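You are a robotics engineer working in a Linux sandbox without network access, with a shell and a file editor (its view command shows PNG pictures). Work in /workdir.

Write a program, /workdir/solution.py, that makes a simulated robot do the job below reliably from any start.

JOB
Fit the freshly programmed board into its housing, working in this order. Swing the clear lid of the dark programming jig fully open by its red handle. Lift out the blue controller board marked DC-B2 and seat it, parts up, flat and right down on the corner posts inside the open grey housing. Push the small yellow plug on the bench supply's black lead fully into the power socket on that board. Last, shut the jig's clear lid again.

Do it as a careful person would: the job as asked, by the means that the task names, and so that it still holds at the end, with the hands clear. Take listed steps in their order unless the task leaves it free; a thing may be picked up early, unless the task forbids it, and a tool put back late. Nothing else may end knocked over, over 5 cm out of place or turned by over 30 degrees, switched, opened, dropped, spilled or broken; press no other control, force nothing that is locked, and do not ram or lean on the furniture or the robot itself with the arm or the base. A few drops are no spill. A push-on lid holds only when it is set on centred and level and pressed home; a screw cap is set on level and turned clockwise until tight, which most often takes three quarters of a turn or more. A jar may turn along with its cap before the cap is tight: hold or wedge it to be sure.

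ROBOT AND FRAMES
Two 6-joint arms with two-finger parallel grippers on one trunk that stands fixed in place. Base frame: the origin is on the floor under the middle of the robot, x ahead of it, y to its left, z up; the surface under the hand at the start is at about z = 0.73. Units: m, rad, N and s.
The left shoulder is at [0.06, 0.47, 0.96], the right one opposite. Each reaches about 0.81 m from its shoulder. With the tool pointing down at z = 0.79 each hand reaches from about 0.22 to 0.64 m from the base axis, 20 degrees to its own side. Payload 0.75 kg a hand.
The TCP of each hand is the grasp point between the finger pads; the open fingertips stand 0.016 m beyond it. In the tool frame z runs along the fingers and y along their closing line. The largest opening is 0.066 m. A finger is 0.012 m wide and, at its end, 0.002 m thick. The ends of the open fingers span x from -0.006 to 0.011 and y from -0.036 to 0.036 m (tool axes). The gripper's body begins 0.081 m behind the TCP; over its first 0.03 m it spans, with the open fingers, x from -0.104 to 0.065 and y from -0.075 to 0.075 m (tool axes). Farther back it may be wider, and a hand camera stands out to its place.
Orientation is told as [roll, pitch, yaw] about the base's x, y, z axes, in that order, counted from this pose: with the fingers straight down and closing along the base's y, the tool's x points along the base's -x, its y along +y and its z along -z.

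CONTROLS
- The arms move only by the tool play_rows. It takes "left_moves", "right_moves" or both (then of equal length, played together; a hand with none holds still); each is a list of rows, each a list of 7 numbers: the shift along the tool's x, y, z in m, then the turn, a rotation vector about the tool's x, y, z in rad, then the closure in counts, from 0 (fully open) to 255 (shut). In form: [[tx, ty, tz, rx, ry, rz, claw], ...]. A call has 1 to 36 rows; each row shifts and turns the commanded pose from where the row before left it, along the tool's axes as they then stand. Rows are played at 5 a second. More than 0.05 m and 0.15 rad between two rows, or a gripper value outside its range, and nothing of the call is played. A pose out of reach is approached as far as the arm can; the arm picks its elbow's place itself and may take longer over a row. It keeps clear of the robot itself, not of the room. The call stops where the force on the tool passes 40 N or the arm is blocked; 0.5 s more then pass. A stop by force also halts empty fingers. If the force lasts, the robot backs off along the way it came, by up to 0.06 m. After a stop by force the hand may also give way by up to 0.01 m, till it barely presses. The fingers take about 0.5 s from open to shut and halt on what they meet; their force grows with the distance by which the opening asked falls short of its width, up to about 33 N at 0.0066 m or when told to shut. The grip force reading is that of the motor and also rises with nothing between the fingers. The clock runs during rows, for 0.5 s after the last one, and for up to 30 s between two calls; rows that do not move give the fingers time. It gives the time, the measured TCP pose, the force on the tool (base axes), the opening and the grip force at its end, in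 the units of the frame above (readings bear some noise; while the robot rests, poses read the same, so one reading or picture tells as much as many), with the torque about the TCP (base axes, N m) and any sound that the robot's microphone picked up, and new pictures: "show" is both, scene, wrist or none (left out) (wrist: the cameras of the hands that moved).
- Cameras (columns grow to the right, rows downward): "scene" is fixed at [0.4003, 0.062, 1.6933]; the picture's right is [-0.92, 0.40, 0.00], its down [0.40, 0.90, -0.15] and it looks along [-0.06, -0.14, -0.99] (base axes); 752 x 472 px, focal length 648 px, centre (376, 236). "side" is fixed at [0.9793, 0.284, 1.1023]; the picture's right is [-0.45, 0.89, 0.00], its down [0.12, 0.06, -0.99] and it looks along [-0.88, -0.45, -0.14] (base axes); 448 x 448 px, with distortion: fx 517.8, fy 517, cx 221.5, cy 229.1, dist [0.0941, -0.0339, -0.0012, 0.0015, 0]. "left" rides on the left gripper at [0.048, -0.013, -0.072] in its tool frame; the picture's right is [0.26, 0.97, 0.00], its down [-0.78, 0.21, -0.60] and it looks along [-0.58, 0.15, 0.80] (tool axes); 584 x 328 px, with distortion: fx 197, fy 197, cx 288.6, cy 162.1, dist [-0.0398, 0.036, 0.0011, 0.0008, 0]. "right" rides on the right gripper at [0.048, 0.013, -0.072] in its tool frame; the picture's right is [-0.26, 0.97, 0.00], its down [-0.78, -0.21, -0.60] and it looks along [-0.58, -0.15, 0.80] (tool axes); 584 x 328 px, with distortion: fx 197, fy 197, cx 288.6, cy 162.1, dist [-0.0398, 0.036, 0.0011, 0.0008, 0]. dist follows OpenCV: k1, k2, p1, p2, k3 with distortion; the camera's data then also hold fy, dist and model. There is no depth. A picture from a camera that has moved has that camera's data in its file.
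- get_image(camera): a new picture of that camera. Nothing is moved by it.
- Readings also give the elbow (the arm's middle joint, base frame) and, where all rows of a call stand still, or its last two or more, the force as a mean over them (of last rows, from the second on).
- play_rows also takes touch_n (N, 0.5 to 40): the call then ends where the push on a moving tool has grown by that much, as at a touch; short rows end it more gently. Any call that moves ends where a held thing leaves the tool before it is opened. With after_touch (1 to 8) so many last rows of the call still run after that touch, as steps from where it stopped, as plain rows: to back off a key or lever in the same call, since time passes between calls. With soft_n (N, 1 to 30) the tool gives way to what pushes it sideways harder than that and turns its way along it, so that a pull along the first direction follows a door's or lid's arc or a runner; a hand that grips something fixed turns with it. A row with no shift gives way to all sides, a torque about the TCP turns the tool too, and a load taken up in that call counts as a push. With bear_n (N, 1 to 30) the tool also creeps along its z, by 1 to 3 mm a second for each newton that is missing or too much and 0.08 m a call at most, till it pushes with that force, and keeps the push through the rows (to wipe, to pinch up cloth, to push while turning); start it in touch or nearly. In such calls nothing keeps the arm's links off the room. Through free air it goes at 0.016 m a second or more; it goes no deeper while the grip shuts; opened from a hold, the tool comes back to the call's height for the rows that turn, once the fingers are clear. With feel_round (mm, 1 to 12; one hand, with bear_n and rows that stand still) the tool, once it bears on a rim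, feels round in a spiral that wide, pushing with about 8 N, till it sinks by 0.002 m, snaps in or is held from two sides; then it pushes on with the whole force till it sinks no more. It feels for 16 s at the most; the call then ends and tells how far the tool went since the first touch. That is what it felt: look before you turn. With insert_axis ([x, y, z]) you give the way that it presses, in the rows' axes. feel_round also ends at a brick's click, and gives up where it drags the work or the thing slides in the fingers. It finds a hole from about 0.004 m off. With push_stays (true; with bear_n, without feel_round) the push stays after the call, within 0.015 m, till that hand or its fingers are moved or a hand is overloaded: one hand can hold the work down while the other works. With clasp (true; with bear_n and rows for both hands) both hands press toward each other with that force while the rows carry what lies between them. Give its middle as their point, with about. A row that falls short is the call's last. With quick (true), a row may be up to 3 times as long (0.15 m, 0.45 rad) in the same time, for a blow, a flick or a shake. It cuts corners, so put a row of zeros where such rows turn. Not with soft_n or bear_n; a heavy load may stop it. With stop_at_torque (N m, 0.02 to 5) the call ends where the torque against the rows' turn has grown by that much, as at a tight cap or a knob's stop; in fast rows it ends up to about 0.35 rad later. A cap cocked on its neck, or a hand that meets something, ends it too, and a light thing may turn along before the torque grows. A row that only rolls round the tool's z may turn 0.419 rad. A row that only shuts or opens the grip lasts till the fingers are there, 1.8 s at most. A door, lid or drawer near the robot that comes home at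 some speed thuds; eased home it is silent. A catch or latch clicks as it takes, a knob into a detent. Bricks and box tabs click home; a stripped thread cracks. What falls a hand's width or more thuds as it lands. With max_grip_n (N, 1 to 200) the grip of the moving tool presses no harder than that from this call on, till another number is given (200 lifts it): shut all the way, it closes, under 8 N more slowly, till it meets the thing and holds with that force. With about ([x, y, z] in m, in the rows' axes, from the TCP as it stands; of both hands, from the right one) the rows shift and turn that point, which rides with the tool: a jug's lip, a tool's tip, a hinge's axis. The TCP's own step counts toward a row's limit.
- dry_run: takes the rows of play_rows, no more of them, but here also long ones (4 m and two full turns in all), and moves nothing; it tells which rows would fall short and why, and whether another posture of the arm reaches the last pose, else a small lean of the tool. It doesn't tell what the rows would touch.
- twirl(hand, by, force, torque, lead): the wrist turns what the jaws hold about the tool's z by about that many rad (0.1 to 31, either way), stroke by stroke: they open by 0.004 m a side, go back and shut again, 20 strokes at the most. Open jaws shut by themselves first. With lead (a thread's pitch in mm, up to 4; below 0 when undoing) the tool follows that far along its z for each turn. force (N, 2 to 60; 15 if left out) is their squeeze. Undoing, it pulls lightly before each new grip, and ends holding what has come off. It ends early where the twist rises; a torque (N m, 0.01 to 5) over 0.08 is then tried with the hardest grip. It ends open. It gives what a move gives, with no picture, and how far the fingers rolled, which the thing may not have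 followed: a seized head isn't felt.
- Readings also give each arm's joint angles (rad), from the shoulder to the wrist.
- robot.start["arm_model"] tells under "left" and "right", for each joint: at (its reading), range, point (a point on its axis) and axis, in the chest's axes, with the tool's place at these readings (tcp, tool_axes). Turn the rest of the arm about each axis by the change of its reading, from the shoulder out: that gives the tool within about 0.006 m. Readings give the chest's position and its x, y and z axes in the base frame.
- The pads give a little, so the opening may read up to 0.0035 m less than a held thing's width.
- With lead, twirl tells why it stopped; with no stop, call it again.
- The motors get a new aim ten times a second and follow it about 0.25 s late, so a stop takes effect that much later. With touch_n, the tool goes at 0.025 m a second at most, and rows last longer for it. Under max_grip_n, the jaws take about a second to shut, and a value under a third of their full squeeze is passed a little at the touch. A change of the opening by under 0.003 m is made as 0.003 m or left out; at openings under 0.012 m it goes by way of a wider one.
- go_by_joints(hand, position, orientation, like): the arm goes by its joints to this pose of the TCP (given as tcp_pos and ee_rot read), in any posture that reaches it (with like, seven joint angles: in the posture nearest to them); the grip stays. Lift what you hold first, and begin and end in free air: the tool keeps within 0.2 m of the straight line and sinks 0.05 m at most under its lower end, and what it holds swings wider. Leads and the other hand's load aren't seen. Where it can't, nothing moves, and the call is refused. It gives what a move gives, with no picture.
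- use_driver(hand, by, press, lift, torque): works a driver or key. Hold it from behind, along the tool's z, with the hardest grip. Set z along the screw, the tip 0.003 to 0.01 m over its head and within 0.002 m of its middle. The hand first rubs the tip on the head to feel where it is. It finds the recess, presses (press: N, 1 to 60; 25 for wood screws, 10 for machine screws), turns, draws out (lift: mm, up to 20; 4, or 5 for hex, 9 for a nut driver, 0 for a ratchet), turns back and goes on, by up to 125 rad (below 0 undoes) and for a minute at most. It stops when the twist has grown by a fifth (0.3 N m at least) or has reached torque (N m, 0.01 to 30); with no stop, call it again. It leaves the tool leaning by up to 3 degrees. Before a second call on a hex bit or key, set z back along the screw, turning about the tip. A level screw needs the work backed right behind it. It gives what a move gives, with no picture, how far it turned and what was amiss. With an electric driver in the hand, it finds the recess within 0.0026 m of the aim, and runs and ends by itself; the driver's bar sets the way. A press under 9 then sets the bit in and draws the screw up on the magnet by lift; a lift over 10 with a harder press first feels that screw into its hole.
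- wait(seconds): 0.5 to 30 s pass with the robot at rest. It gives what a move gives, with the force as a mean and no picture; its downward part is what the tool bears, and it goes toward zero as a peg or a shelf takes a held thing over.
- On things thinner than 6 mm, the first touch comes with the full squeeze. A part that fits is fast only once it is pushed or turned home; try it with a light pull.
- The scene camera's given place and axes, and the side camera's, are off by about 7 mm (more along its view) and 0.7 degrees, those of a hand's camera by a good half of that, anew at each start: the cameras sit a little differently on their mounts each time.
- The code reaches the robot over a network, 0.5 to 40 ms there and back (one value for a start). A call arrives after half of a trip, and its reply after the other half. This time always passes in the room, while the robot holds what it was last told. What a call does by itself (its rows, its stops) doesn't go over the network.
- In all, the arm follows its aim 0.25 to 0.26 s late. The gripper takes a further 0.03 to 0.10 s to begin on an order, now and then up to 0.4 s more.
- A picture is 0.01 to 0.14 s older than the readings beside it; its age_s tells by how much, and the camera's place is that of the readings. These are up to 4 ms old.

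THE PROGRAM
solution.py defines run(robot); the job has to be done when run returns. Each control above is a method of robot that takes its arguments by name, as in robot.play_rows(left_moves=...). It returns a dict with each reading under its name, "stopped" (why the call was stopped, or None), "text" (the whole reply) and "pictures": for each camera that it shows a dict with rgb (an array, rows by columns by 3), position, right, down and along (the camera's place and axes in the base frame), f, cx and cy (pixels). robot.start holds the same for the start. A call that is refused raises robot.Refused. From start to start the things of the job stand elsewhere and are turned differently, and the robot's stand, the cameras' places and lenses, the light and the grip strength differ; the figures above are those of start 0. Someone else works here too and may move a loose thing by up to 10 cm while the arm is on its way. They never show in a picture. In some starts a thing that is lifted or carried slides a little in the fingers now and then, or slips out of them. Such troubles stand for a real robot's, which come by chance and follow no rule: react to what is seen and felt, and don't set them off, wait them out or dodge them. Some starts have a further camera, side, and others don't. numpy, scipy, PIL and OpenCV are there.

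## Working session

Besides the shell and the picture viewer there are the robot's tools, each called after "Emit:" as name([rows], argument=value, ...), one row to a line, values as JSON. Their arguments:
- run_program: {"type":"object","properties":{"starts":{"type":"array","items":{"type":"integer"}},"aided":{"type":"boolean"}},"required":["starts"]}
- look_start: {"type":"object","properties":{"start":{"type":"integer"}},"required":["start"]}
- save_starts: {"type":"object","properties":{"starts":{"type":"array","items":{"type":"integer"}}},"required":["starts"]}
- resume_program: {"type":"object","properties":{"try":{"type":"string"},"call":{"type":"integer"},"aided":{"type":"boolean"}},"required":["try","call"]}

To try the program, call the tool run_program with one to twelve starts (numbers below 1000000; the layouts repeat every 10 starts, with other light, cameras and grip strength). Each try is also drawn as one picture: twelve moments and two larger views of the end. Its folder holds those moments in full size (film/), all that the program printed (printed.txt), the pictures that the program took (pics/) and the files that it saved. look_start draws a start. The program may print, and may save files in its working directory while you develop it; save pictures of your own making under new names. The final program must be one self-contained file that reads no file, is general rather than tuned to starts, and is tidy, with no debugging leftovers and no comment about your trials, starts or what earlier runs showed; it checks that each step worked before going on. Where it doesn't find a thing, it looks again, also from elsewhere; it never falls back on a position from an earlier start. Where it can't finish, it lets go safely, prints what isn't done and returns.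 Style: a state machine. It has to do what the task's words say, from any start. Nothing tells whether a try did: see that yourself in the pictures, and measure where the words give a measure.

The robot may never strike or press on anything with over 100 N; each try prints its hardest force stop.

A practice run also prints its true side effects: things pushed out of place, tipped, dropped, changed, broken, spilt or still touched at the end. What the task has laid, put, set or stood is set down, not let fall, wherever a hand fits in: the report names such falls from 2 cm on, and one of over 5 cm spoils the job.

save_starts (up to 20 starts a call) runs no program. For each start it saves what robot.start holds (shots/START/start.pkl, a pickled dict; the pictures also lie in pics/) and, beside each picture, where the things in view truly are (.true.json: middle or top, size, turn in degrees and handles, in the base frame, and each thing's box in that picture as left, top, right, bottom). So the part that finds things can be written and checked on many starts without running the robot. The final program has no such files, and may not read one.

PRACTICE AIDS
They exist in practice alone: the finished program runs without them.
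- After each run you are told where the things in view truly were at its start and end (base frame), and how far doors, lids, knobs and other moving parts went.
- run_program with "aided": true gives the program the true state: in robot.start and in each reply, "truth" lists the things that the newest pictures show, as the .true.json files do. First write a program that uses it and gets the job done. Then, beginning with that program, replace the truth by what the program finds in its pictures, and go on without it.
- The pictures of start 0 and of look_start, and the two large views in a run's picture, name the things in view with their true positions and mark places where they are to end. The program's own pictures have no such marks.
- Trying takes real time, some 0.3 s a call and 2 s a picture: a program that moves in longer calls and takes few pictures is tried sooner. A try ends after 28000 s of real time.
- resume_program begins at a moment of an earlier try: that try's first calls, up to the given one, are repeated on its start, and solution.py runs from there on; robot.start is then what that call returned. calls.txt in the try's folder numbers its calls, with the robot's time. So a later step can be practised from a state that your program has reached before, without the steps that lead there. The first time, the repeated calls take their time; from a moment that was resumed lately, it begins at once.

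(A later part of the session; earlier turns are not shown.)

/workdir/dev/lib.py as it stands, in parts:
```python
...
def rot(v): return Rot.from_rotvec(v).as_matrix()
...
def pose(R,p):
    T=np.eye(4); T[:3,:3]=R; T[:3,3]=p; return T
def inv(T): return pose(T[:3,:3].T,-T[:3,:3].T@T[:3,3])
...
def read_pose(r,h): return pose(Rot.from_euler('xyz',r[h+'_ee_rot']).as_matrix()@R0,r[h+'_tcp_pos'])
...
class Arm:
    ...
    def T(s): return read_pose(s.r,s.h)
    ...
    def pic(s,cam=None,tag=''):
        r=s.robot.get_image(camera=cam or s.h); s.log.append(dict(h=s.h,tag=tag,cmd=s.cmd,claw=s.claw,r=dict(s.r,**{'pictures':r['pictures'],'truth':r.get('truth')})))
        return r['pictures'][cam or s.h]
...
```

View /workdir/view/a.png

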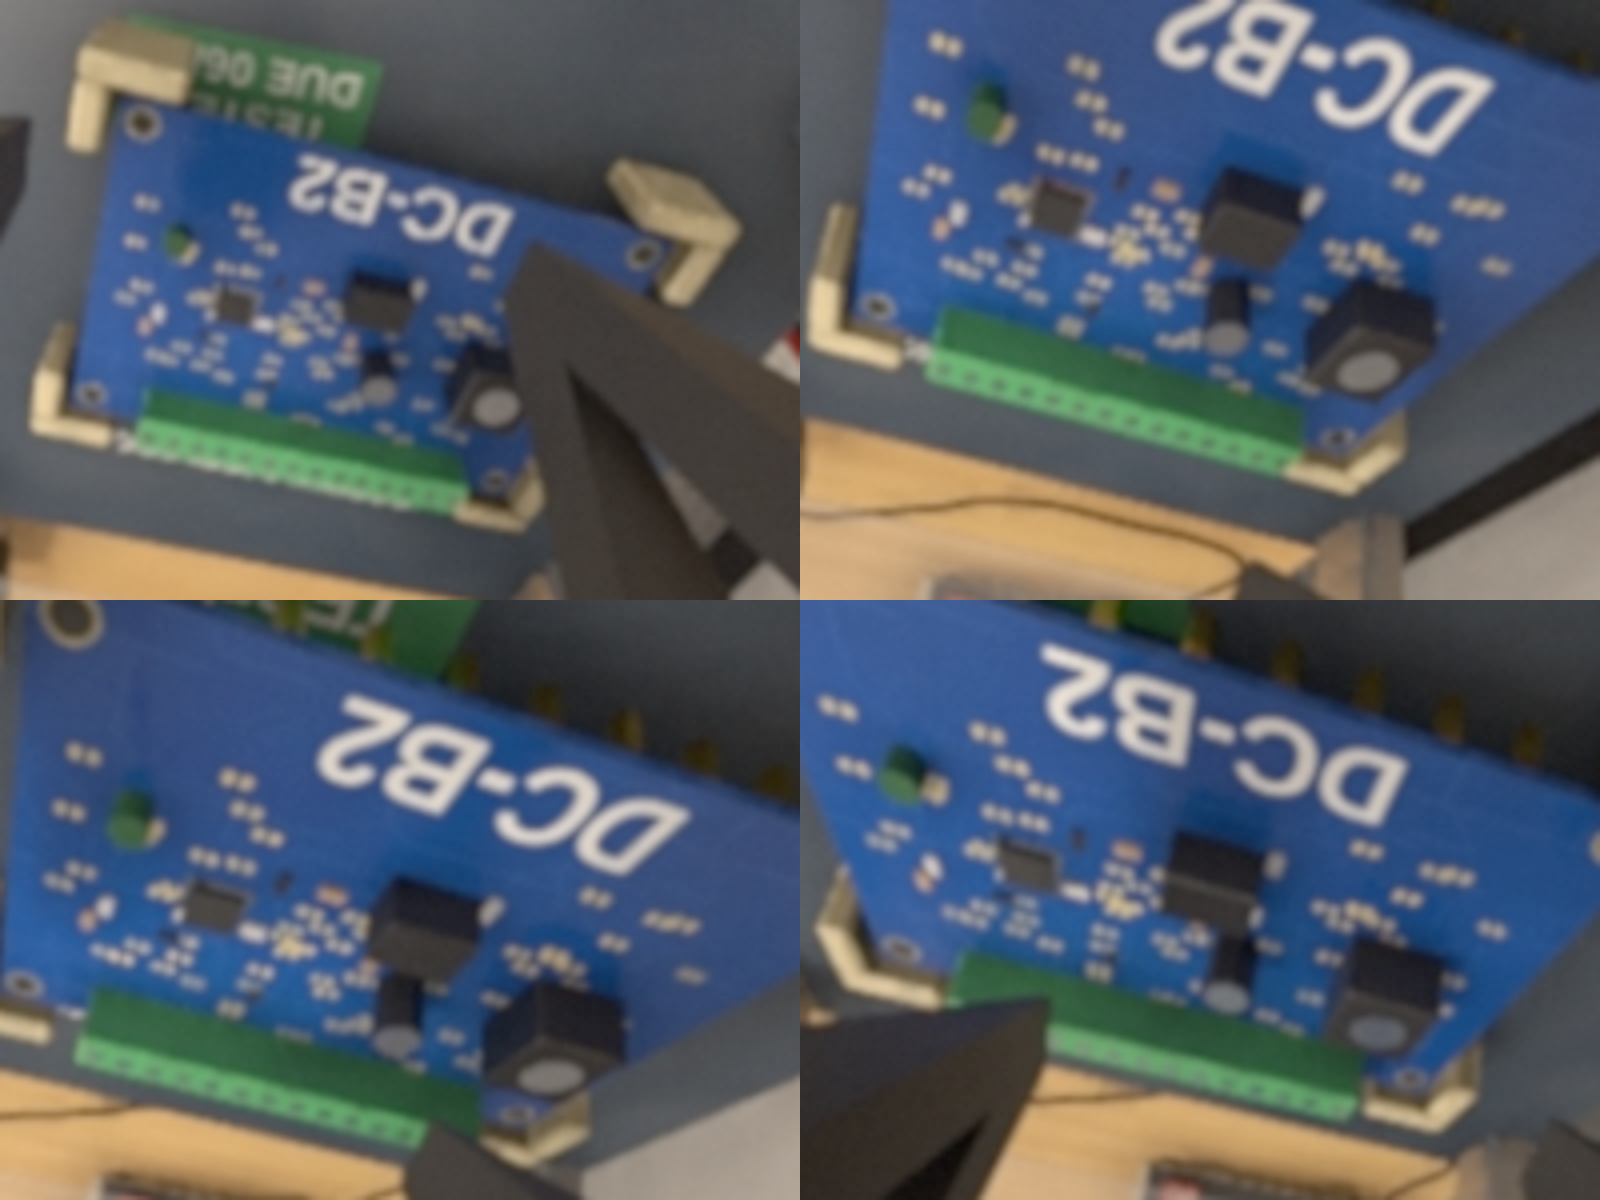

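View /workdir/view/b.png

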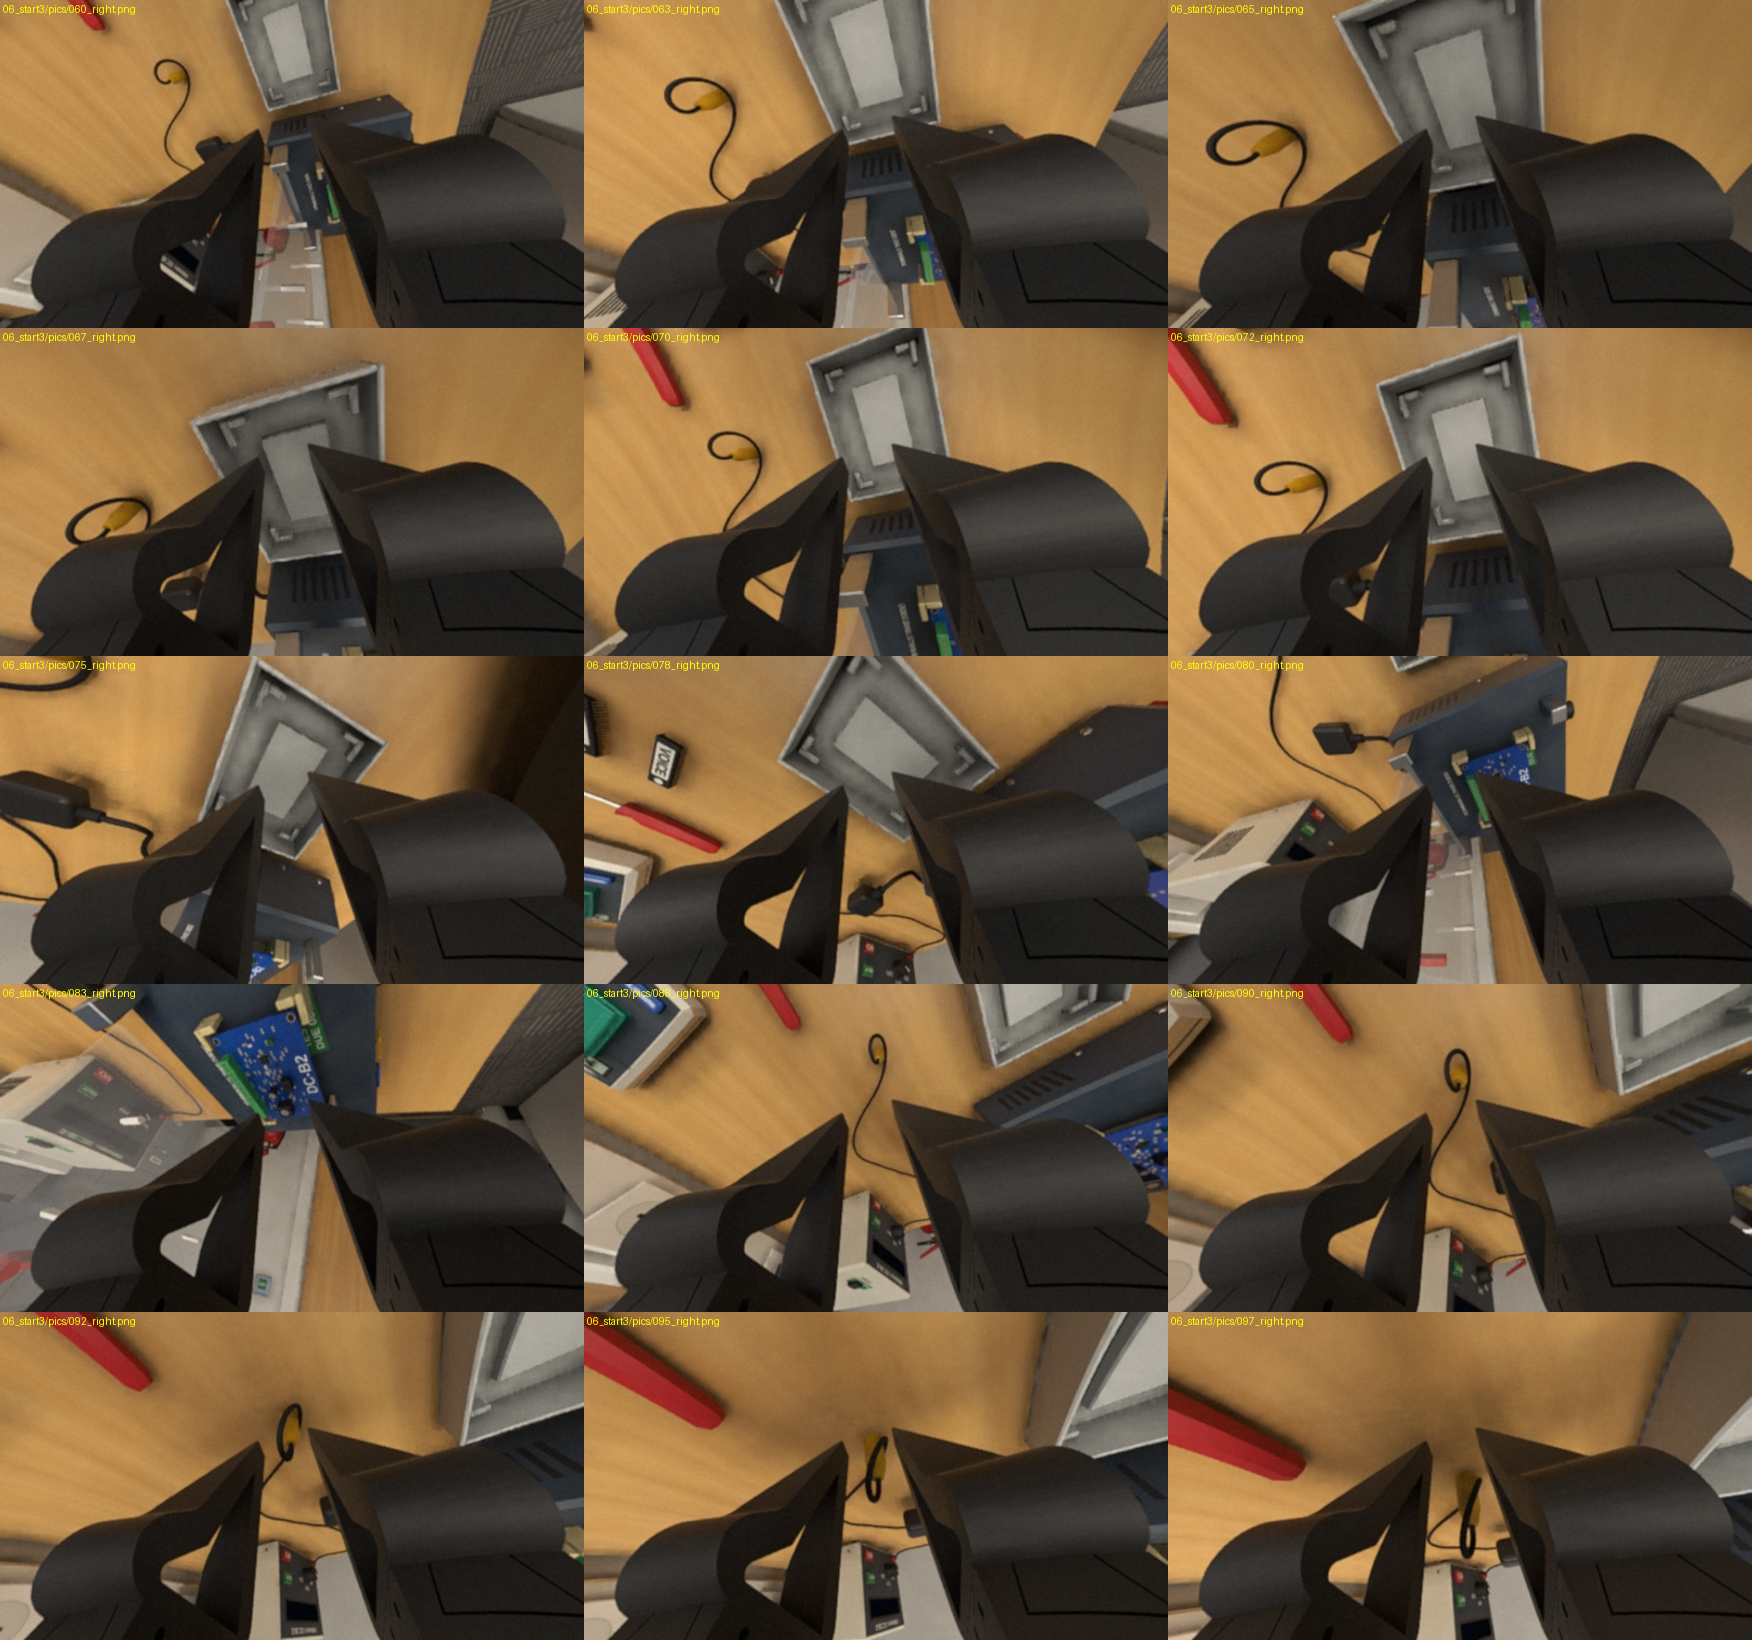

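```bash
cd /workdir; cat > dev/vis.py <<'E'
from lib import *
import cv2
class View:
    def __init__(s,pic):
        s.rgb=np.asarray(pic['rgb'],np.float32); s.h,s.w=s.rgb.shape[:2]
        R=np.array([pic['right'],pic['down'],pic['along']],float).T
        s.T=pose(Rot.from_matrix(R).as_matrix(),pic['position'])
        s.f=np.array([pic['f'],pic.get('fy',pic['f'])]); s.c=np.array([pic['cx'],pic['cy']]); s.dist=np.array(pic.get('dist',np.zeros(5)),float)
        s.K=np.array([[s.f[0],0,s.c[0]],[0,s.f[1],s.c[1]],[0,0,1]])
    def px(s,P):
        P=np.asarray(P,float); z=np.maximum(P[...,2],1e-3); x=P[...,0]/z; y=P[...,1]/z; r=x*x+y*y; k1,k2,p1,p2,k3=s.dist
        g=1+r*(k1+r*(k2+r*k3))
        return np.stack([x*g+2*p1*x*y+p2*(r+2*x*x),y*g+p1*(r+2*y*y)+2*p2*x*y],-1)*s.f+s.c
    def ray(s,px):
        px=np.asarray(px,float); n=cv2.undistortPointsIter(px.reshape(-1,1,2),s.K,s.dist,None,None,(3,50,1e-9)).reshape(px.shape)
        return np.concatenate([n,np.ones(px.shape[:-1]+(1,))],-1)
def tf(T,P): return np.asarray(P,float)@T[:3,:3].T+T[:3,3]
def sample(img,px):
    sh=px.shape[:-1]; p=px.reshape(-1,2).astype(np.float32); n=len(p); m=-(-n//1024)*1024
    p=np.vstack([p,np.zeros((m-n,2),np.float32)]).reshape(-1,1024,2)
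    o=cv2.remap(img,p[...,0].copy(),p[...,1].copy(),cv2.INTER_LINEAR,borderMode=cv2.BORDER_REPLICATE)
    return o.reshape((m,)+img.shape[2:])[:n].reshape(sh+img.shape[2:])
def rectify(V,M,z=0,ext=(0.06,0.045),res=1e-4,c=(0,0)):
    xs=np.arange(-ext[0],ext[0],res)+c[0]; ys=np.arange(ext[1],-ext[1],-res)+c[1]; X,Y=np.meshgrid(xs,ys)
    return sample(V.rgb,V.px(tf(M,np.stack([X,Y,0*X+z],-1))))
def grid(img,ext,res,c=(0,0),step=0.01):
    img=np.clip(img,0,255).astype(np.uint8).copy()
    for k in range(-30,31):
        x=int(round((k*step-c[0]+ext[0])/res)); y=int(round((ext[1]+c[1]-k*step)/res))
        for kk in range(-30,31):
            yy=int(round((ext[1]+c[1]-kk*step)/res)); cv2.drawMarker(img,(x,yy),(255,0,0) if k and kk else (255,255,0),cv2.MARKER_CROSS,7)
    return img
def save(f,img): cv2.imwrite(f,np.clip(img,0,255).astype(np.uint8)[...,::-1])
def yaw_pose(p,deg): return pose(rot(UP*deg*D),p)
def pnp(V,P,px,M0):
    from scipy.optimize import least_squares
    def M(x): return pose(rot(x[:3])@M0[:3,:3],M0[:3,3]+x[3:])
    r=least_squares(lambda x:(V.px(tf(M(x),P))-px).ravel(),np.zeros(6),x_scale=[1,1,1,.1,.1,.1]); return M(r.x),r.fun
E
cat > dev/g1.py <<'E'
import sys; sys.path.insert(0,'dev')
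from vis import *
d=pickle.load(open('runs/006_start3/log.pkl','rb'))
E=[e for e in d['log'] if e['tag']=='board' and e['h']=='left']
B=yaw_pose([0.448,0.007,0.8195],43)
ims=[]
for k in (1,2,3,5):
    V=View(E[k]['r']['pictures']['left']); M=inv(V.T)@B
    im=cv2.resize(V.rgb,None,fx=3,fy=3,interpolation=cv2.INTER_CUBIC)
    c=V.px(tf(M,[[.05,.035,0],[-.05,.035,0],[-.05,-.035,0],[.05,-.035,0]]))
    cv2.polylines(im,[np.int32((c+.5)*3)],True,(255,0,0))
    ims.append(im[:700,480:1380]); print(inv(read_pose(E[k]['r'],'left'))@V.T)
save('view/a.png',np.vstack([np.hstack(ims[:2]),np.hstack(ims[2:])]))
E
python3 dev/g1.py
```

```text
[[ 0.2546 -0.7761 -0.5769  0.0478]
 [ 0.967   0.2036  0.1529 -0.0115]
 [-0.0012 -0.5968  0.8024 -0.0718]
 [ 0.      0.      0.      1.    ]]
[[ 0.2565 -0.7755 -0.5769  0.048 ]
 [ 0.9665  0.2053  0.1538 -0.0117]
 [-0.0008 -0.5971  0.8022 -0.0718]
 [ 0.      0.      0.      1.    ]]
[[ 0.2557 -0.7759 -0.5768  0.0483]
 [ 0.9668  0.205   0.1528 -0.0116]
 [-0.0003 -0.5967  0.8025 -0.0716]
 [ 0.      0.      0.      1.    ]]
[[ 0.2551 -0.7766 -0.576   0.0486]
 [ 0.9669  0.2048  0.1521 -0.0116]
 [-0.0001 -0.5957  0.8032 -0.072 ]
 [ 0.      0.      0.      1.    ]]
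```

View /workdir/view/a.png

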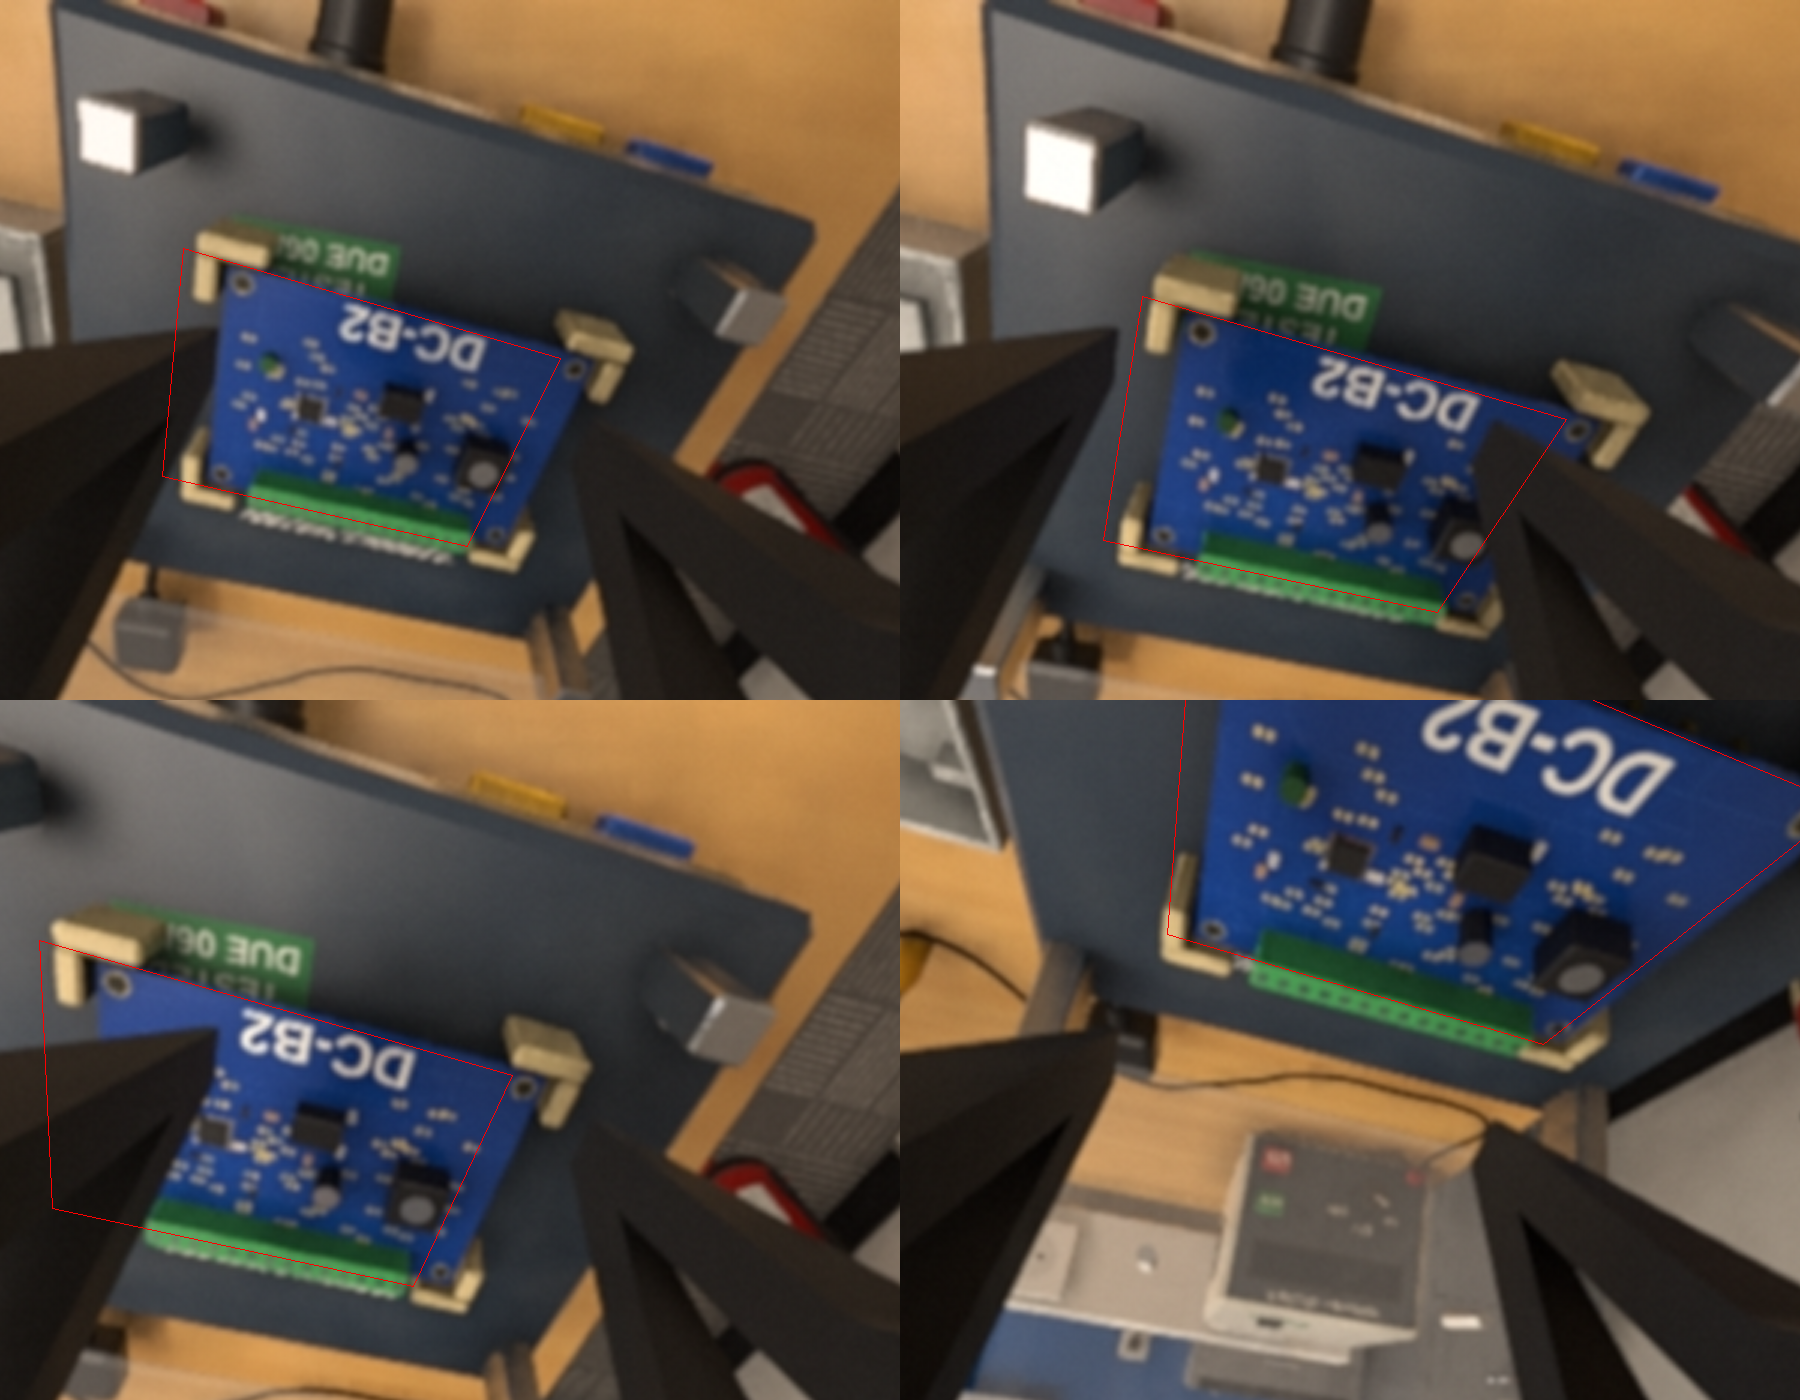

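```bash
cd /workdir; cat > dev/g2.py <<'E'
import sys; sys.path.insert(0,'dev')
from vis import *
d=pickle.load(open('runs/006_start3/log.pkl','rb'))
E=[e for e in d['log'] if e['tag']=='board' and e['h']=='left']
B=yaw_pose([0.448,0.007,0.8195],43)
H=np.array([[-.046,.031,0],[.046,.031,0],[-.046,-.031,0],[.046,-.031,0]])
ims=[]
for k,p in ((1,[(242,284),(574,369),(221,474),(495,535)]),(2,[(301,331),(677,430),(262,536),(566,602)])):
    V=View(E[k]['r']['pictures']['left']); p=(np.array(p)+[480,0])/3-0.33
    M,res=pnp(V,H,p,inv(V.T)@B); print(res)
    Tt=B@inv(M); print('cam err',(Tt[:3,3]-V.T[:3,3])*1e3,rv(Tt[:3,:3]@V.T[:3,:3].T)/D)
    ims.append(grid(255*(rectify(V,M,0,(0.06,0.045),1.5e-4)/255)**0.7,(0.06,0.045),1.5e-4))
    ims.append(grid(255*(rectify(V,M,0.011,(0.06,0.045),1.5e-4)/255)**0.7,(0.06,0.045),1.5e-4))
save('view/a.png',np.vstack([np.hstack(ims[:2]),np.hstack(ims[2:])]))
E
python3 dev/g2.py
```

```text
[-0.0129 -0.1114 -0.0954  0.1287  0.0037  0.0678  0.1268 -0.0834]
cam err [-3.8818 -0.7717  4.0923] [-1.3889  1.0833 -2.2655]
[-0.0301 -0.0979 -0.046   0.1018  0.0413  0.0744  0.0528 -0.0738]
cam err [-3.2802 -1.3298  3.8173] [-1.1879  1.3513 -1.9867]
```

View /workdir/view/a.png

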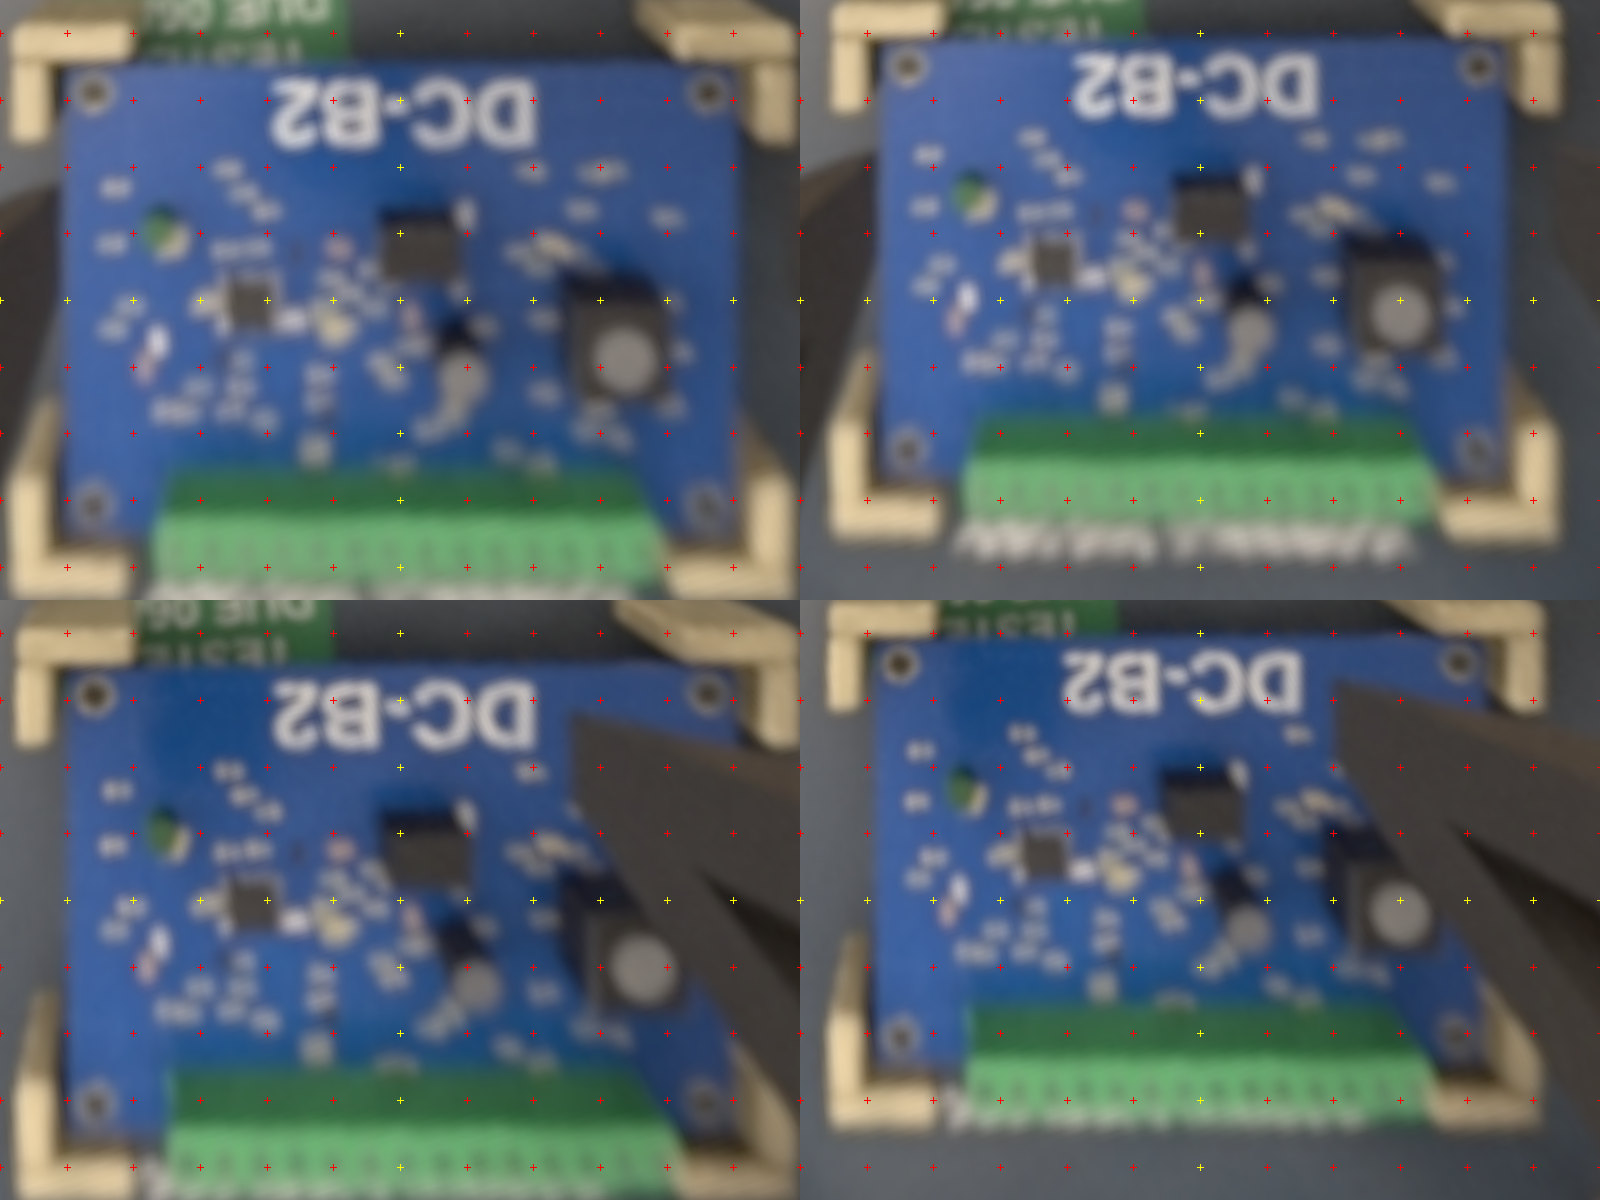

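```bash
cd /workdir
python3 - <<'E'
from PIL import Image, ImageDraw
W=Image.new('RGB',(1680,1400))
for k,f in enumerate(('runs/002_start0/pics/072_left.png','runs/002_start0/pics/074_left.png','runs/002_start0/pics/076_left.png','runs/006_start3/pics/067_right.png')):
    b=(190,90,400,265)
    im=Image.open(f).crop(b).resize((840,700),Image.BICUBIC).point(lambda x:255*(x/255)**0.55)
    d=ImageDraw.Draw(im)
    for x in range(200,400,20):
        d.text(((x-190+.5)*4,0),str(x),fill=(255,0,0))
        for y in range(100,265,20): d.point([((x-190+.5)*4+a,(y-90+.5)*4+c) for a,c in ((0,0),(1,0),(-1,0),(0,1),(0,-1))],fill=(255,0,0))
    for y in range(100,265,20): d.text((0,(y-90+.5)*4),str(y),fill=(255,0,0))
    W.paste(im,((k%2)*840,(k//2)*700))
W.save('view/a.png')
E
```

```text
(no output)
```

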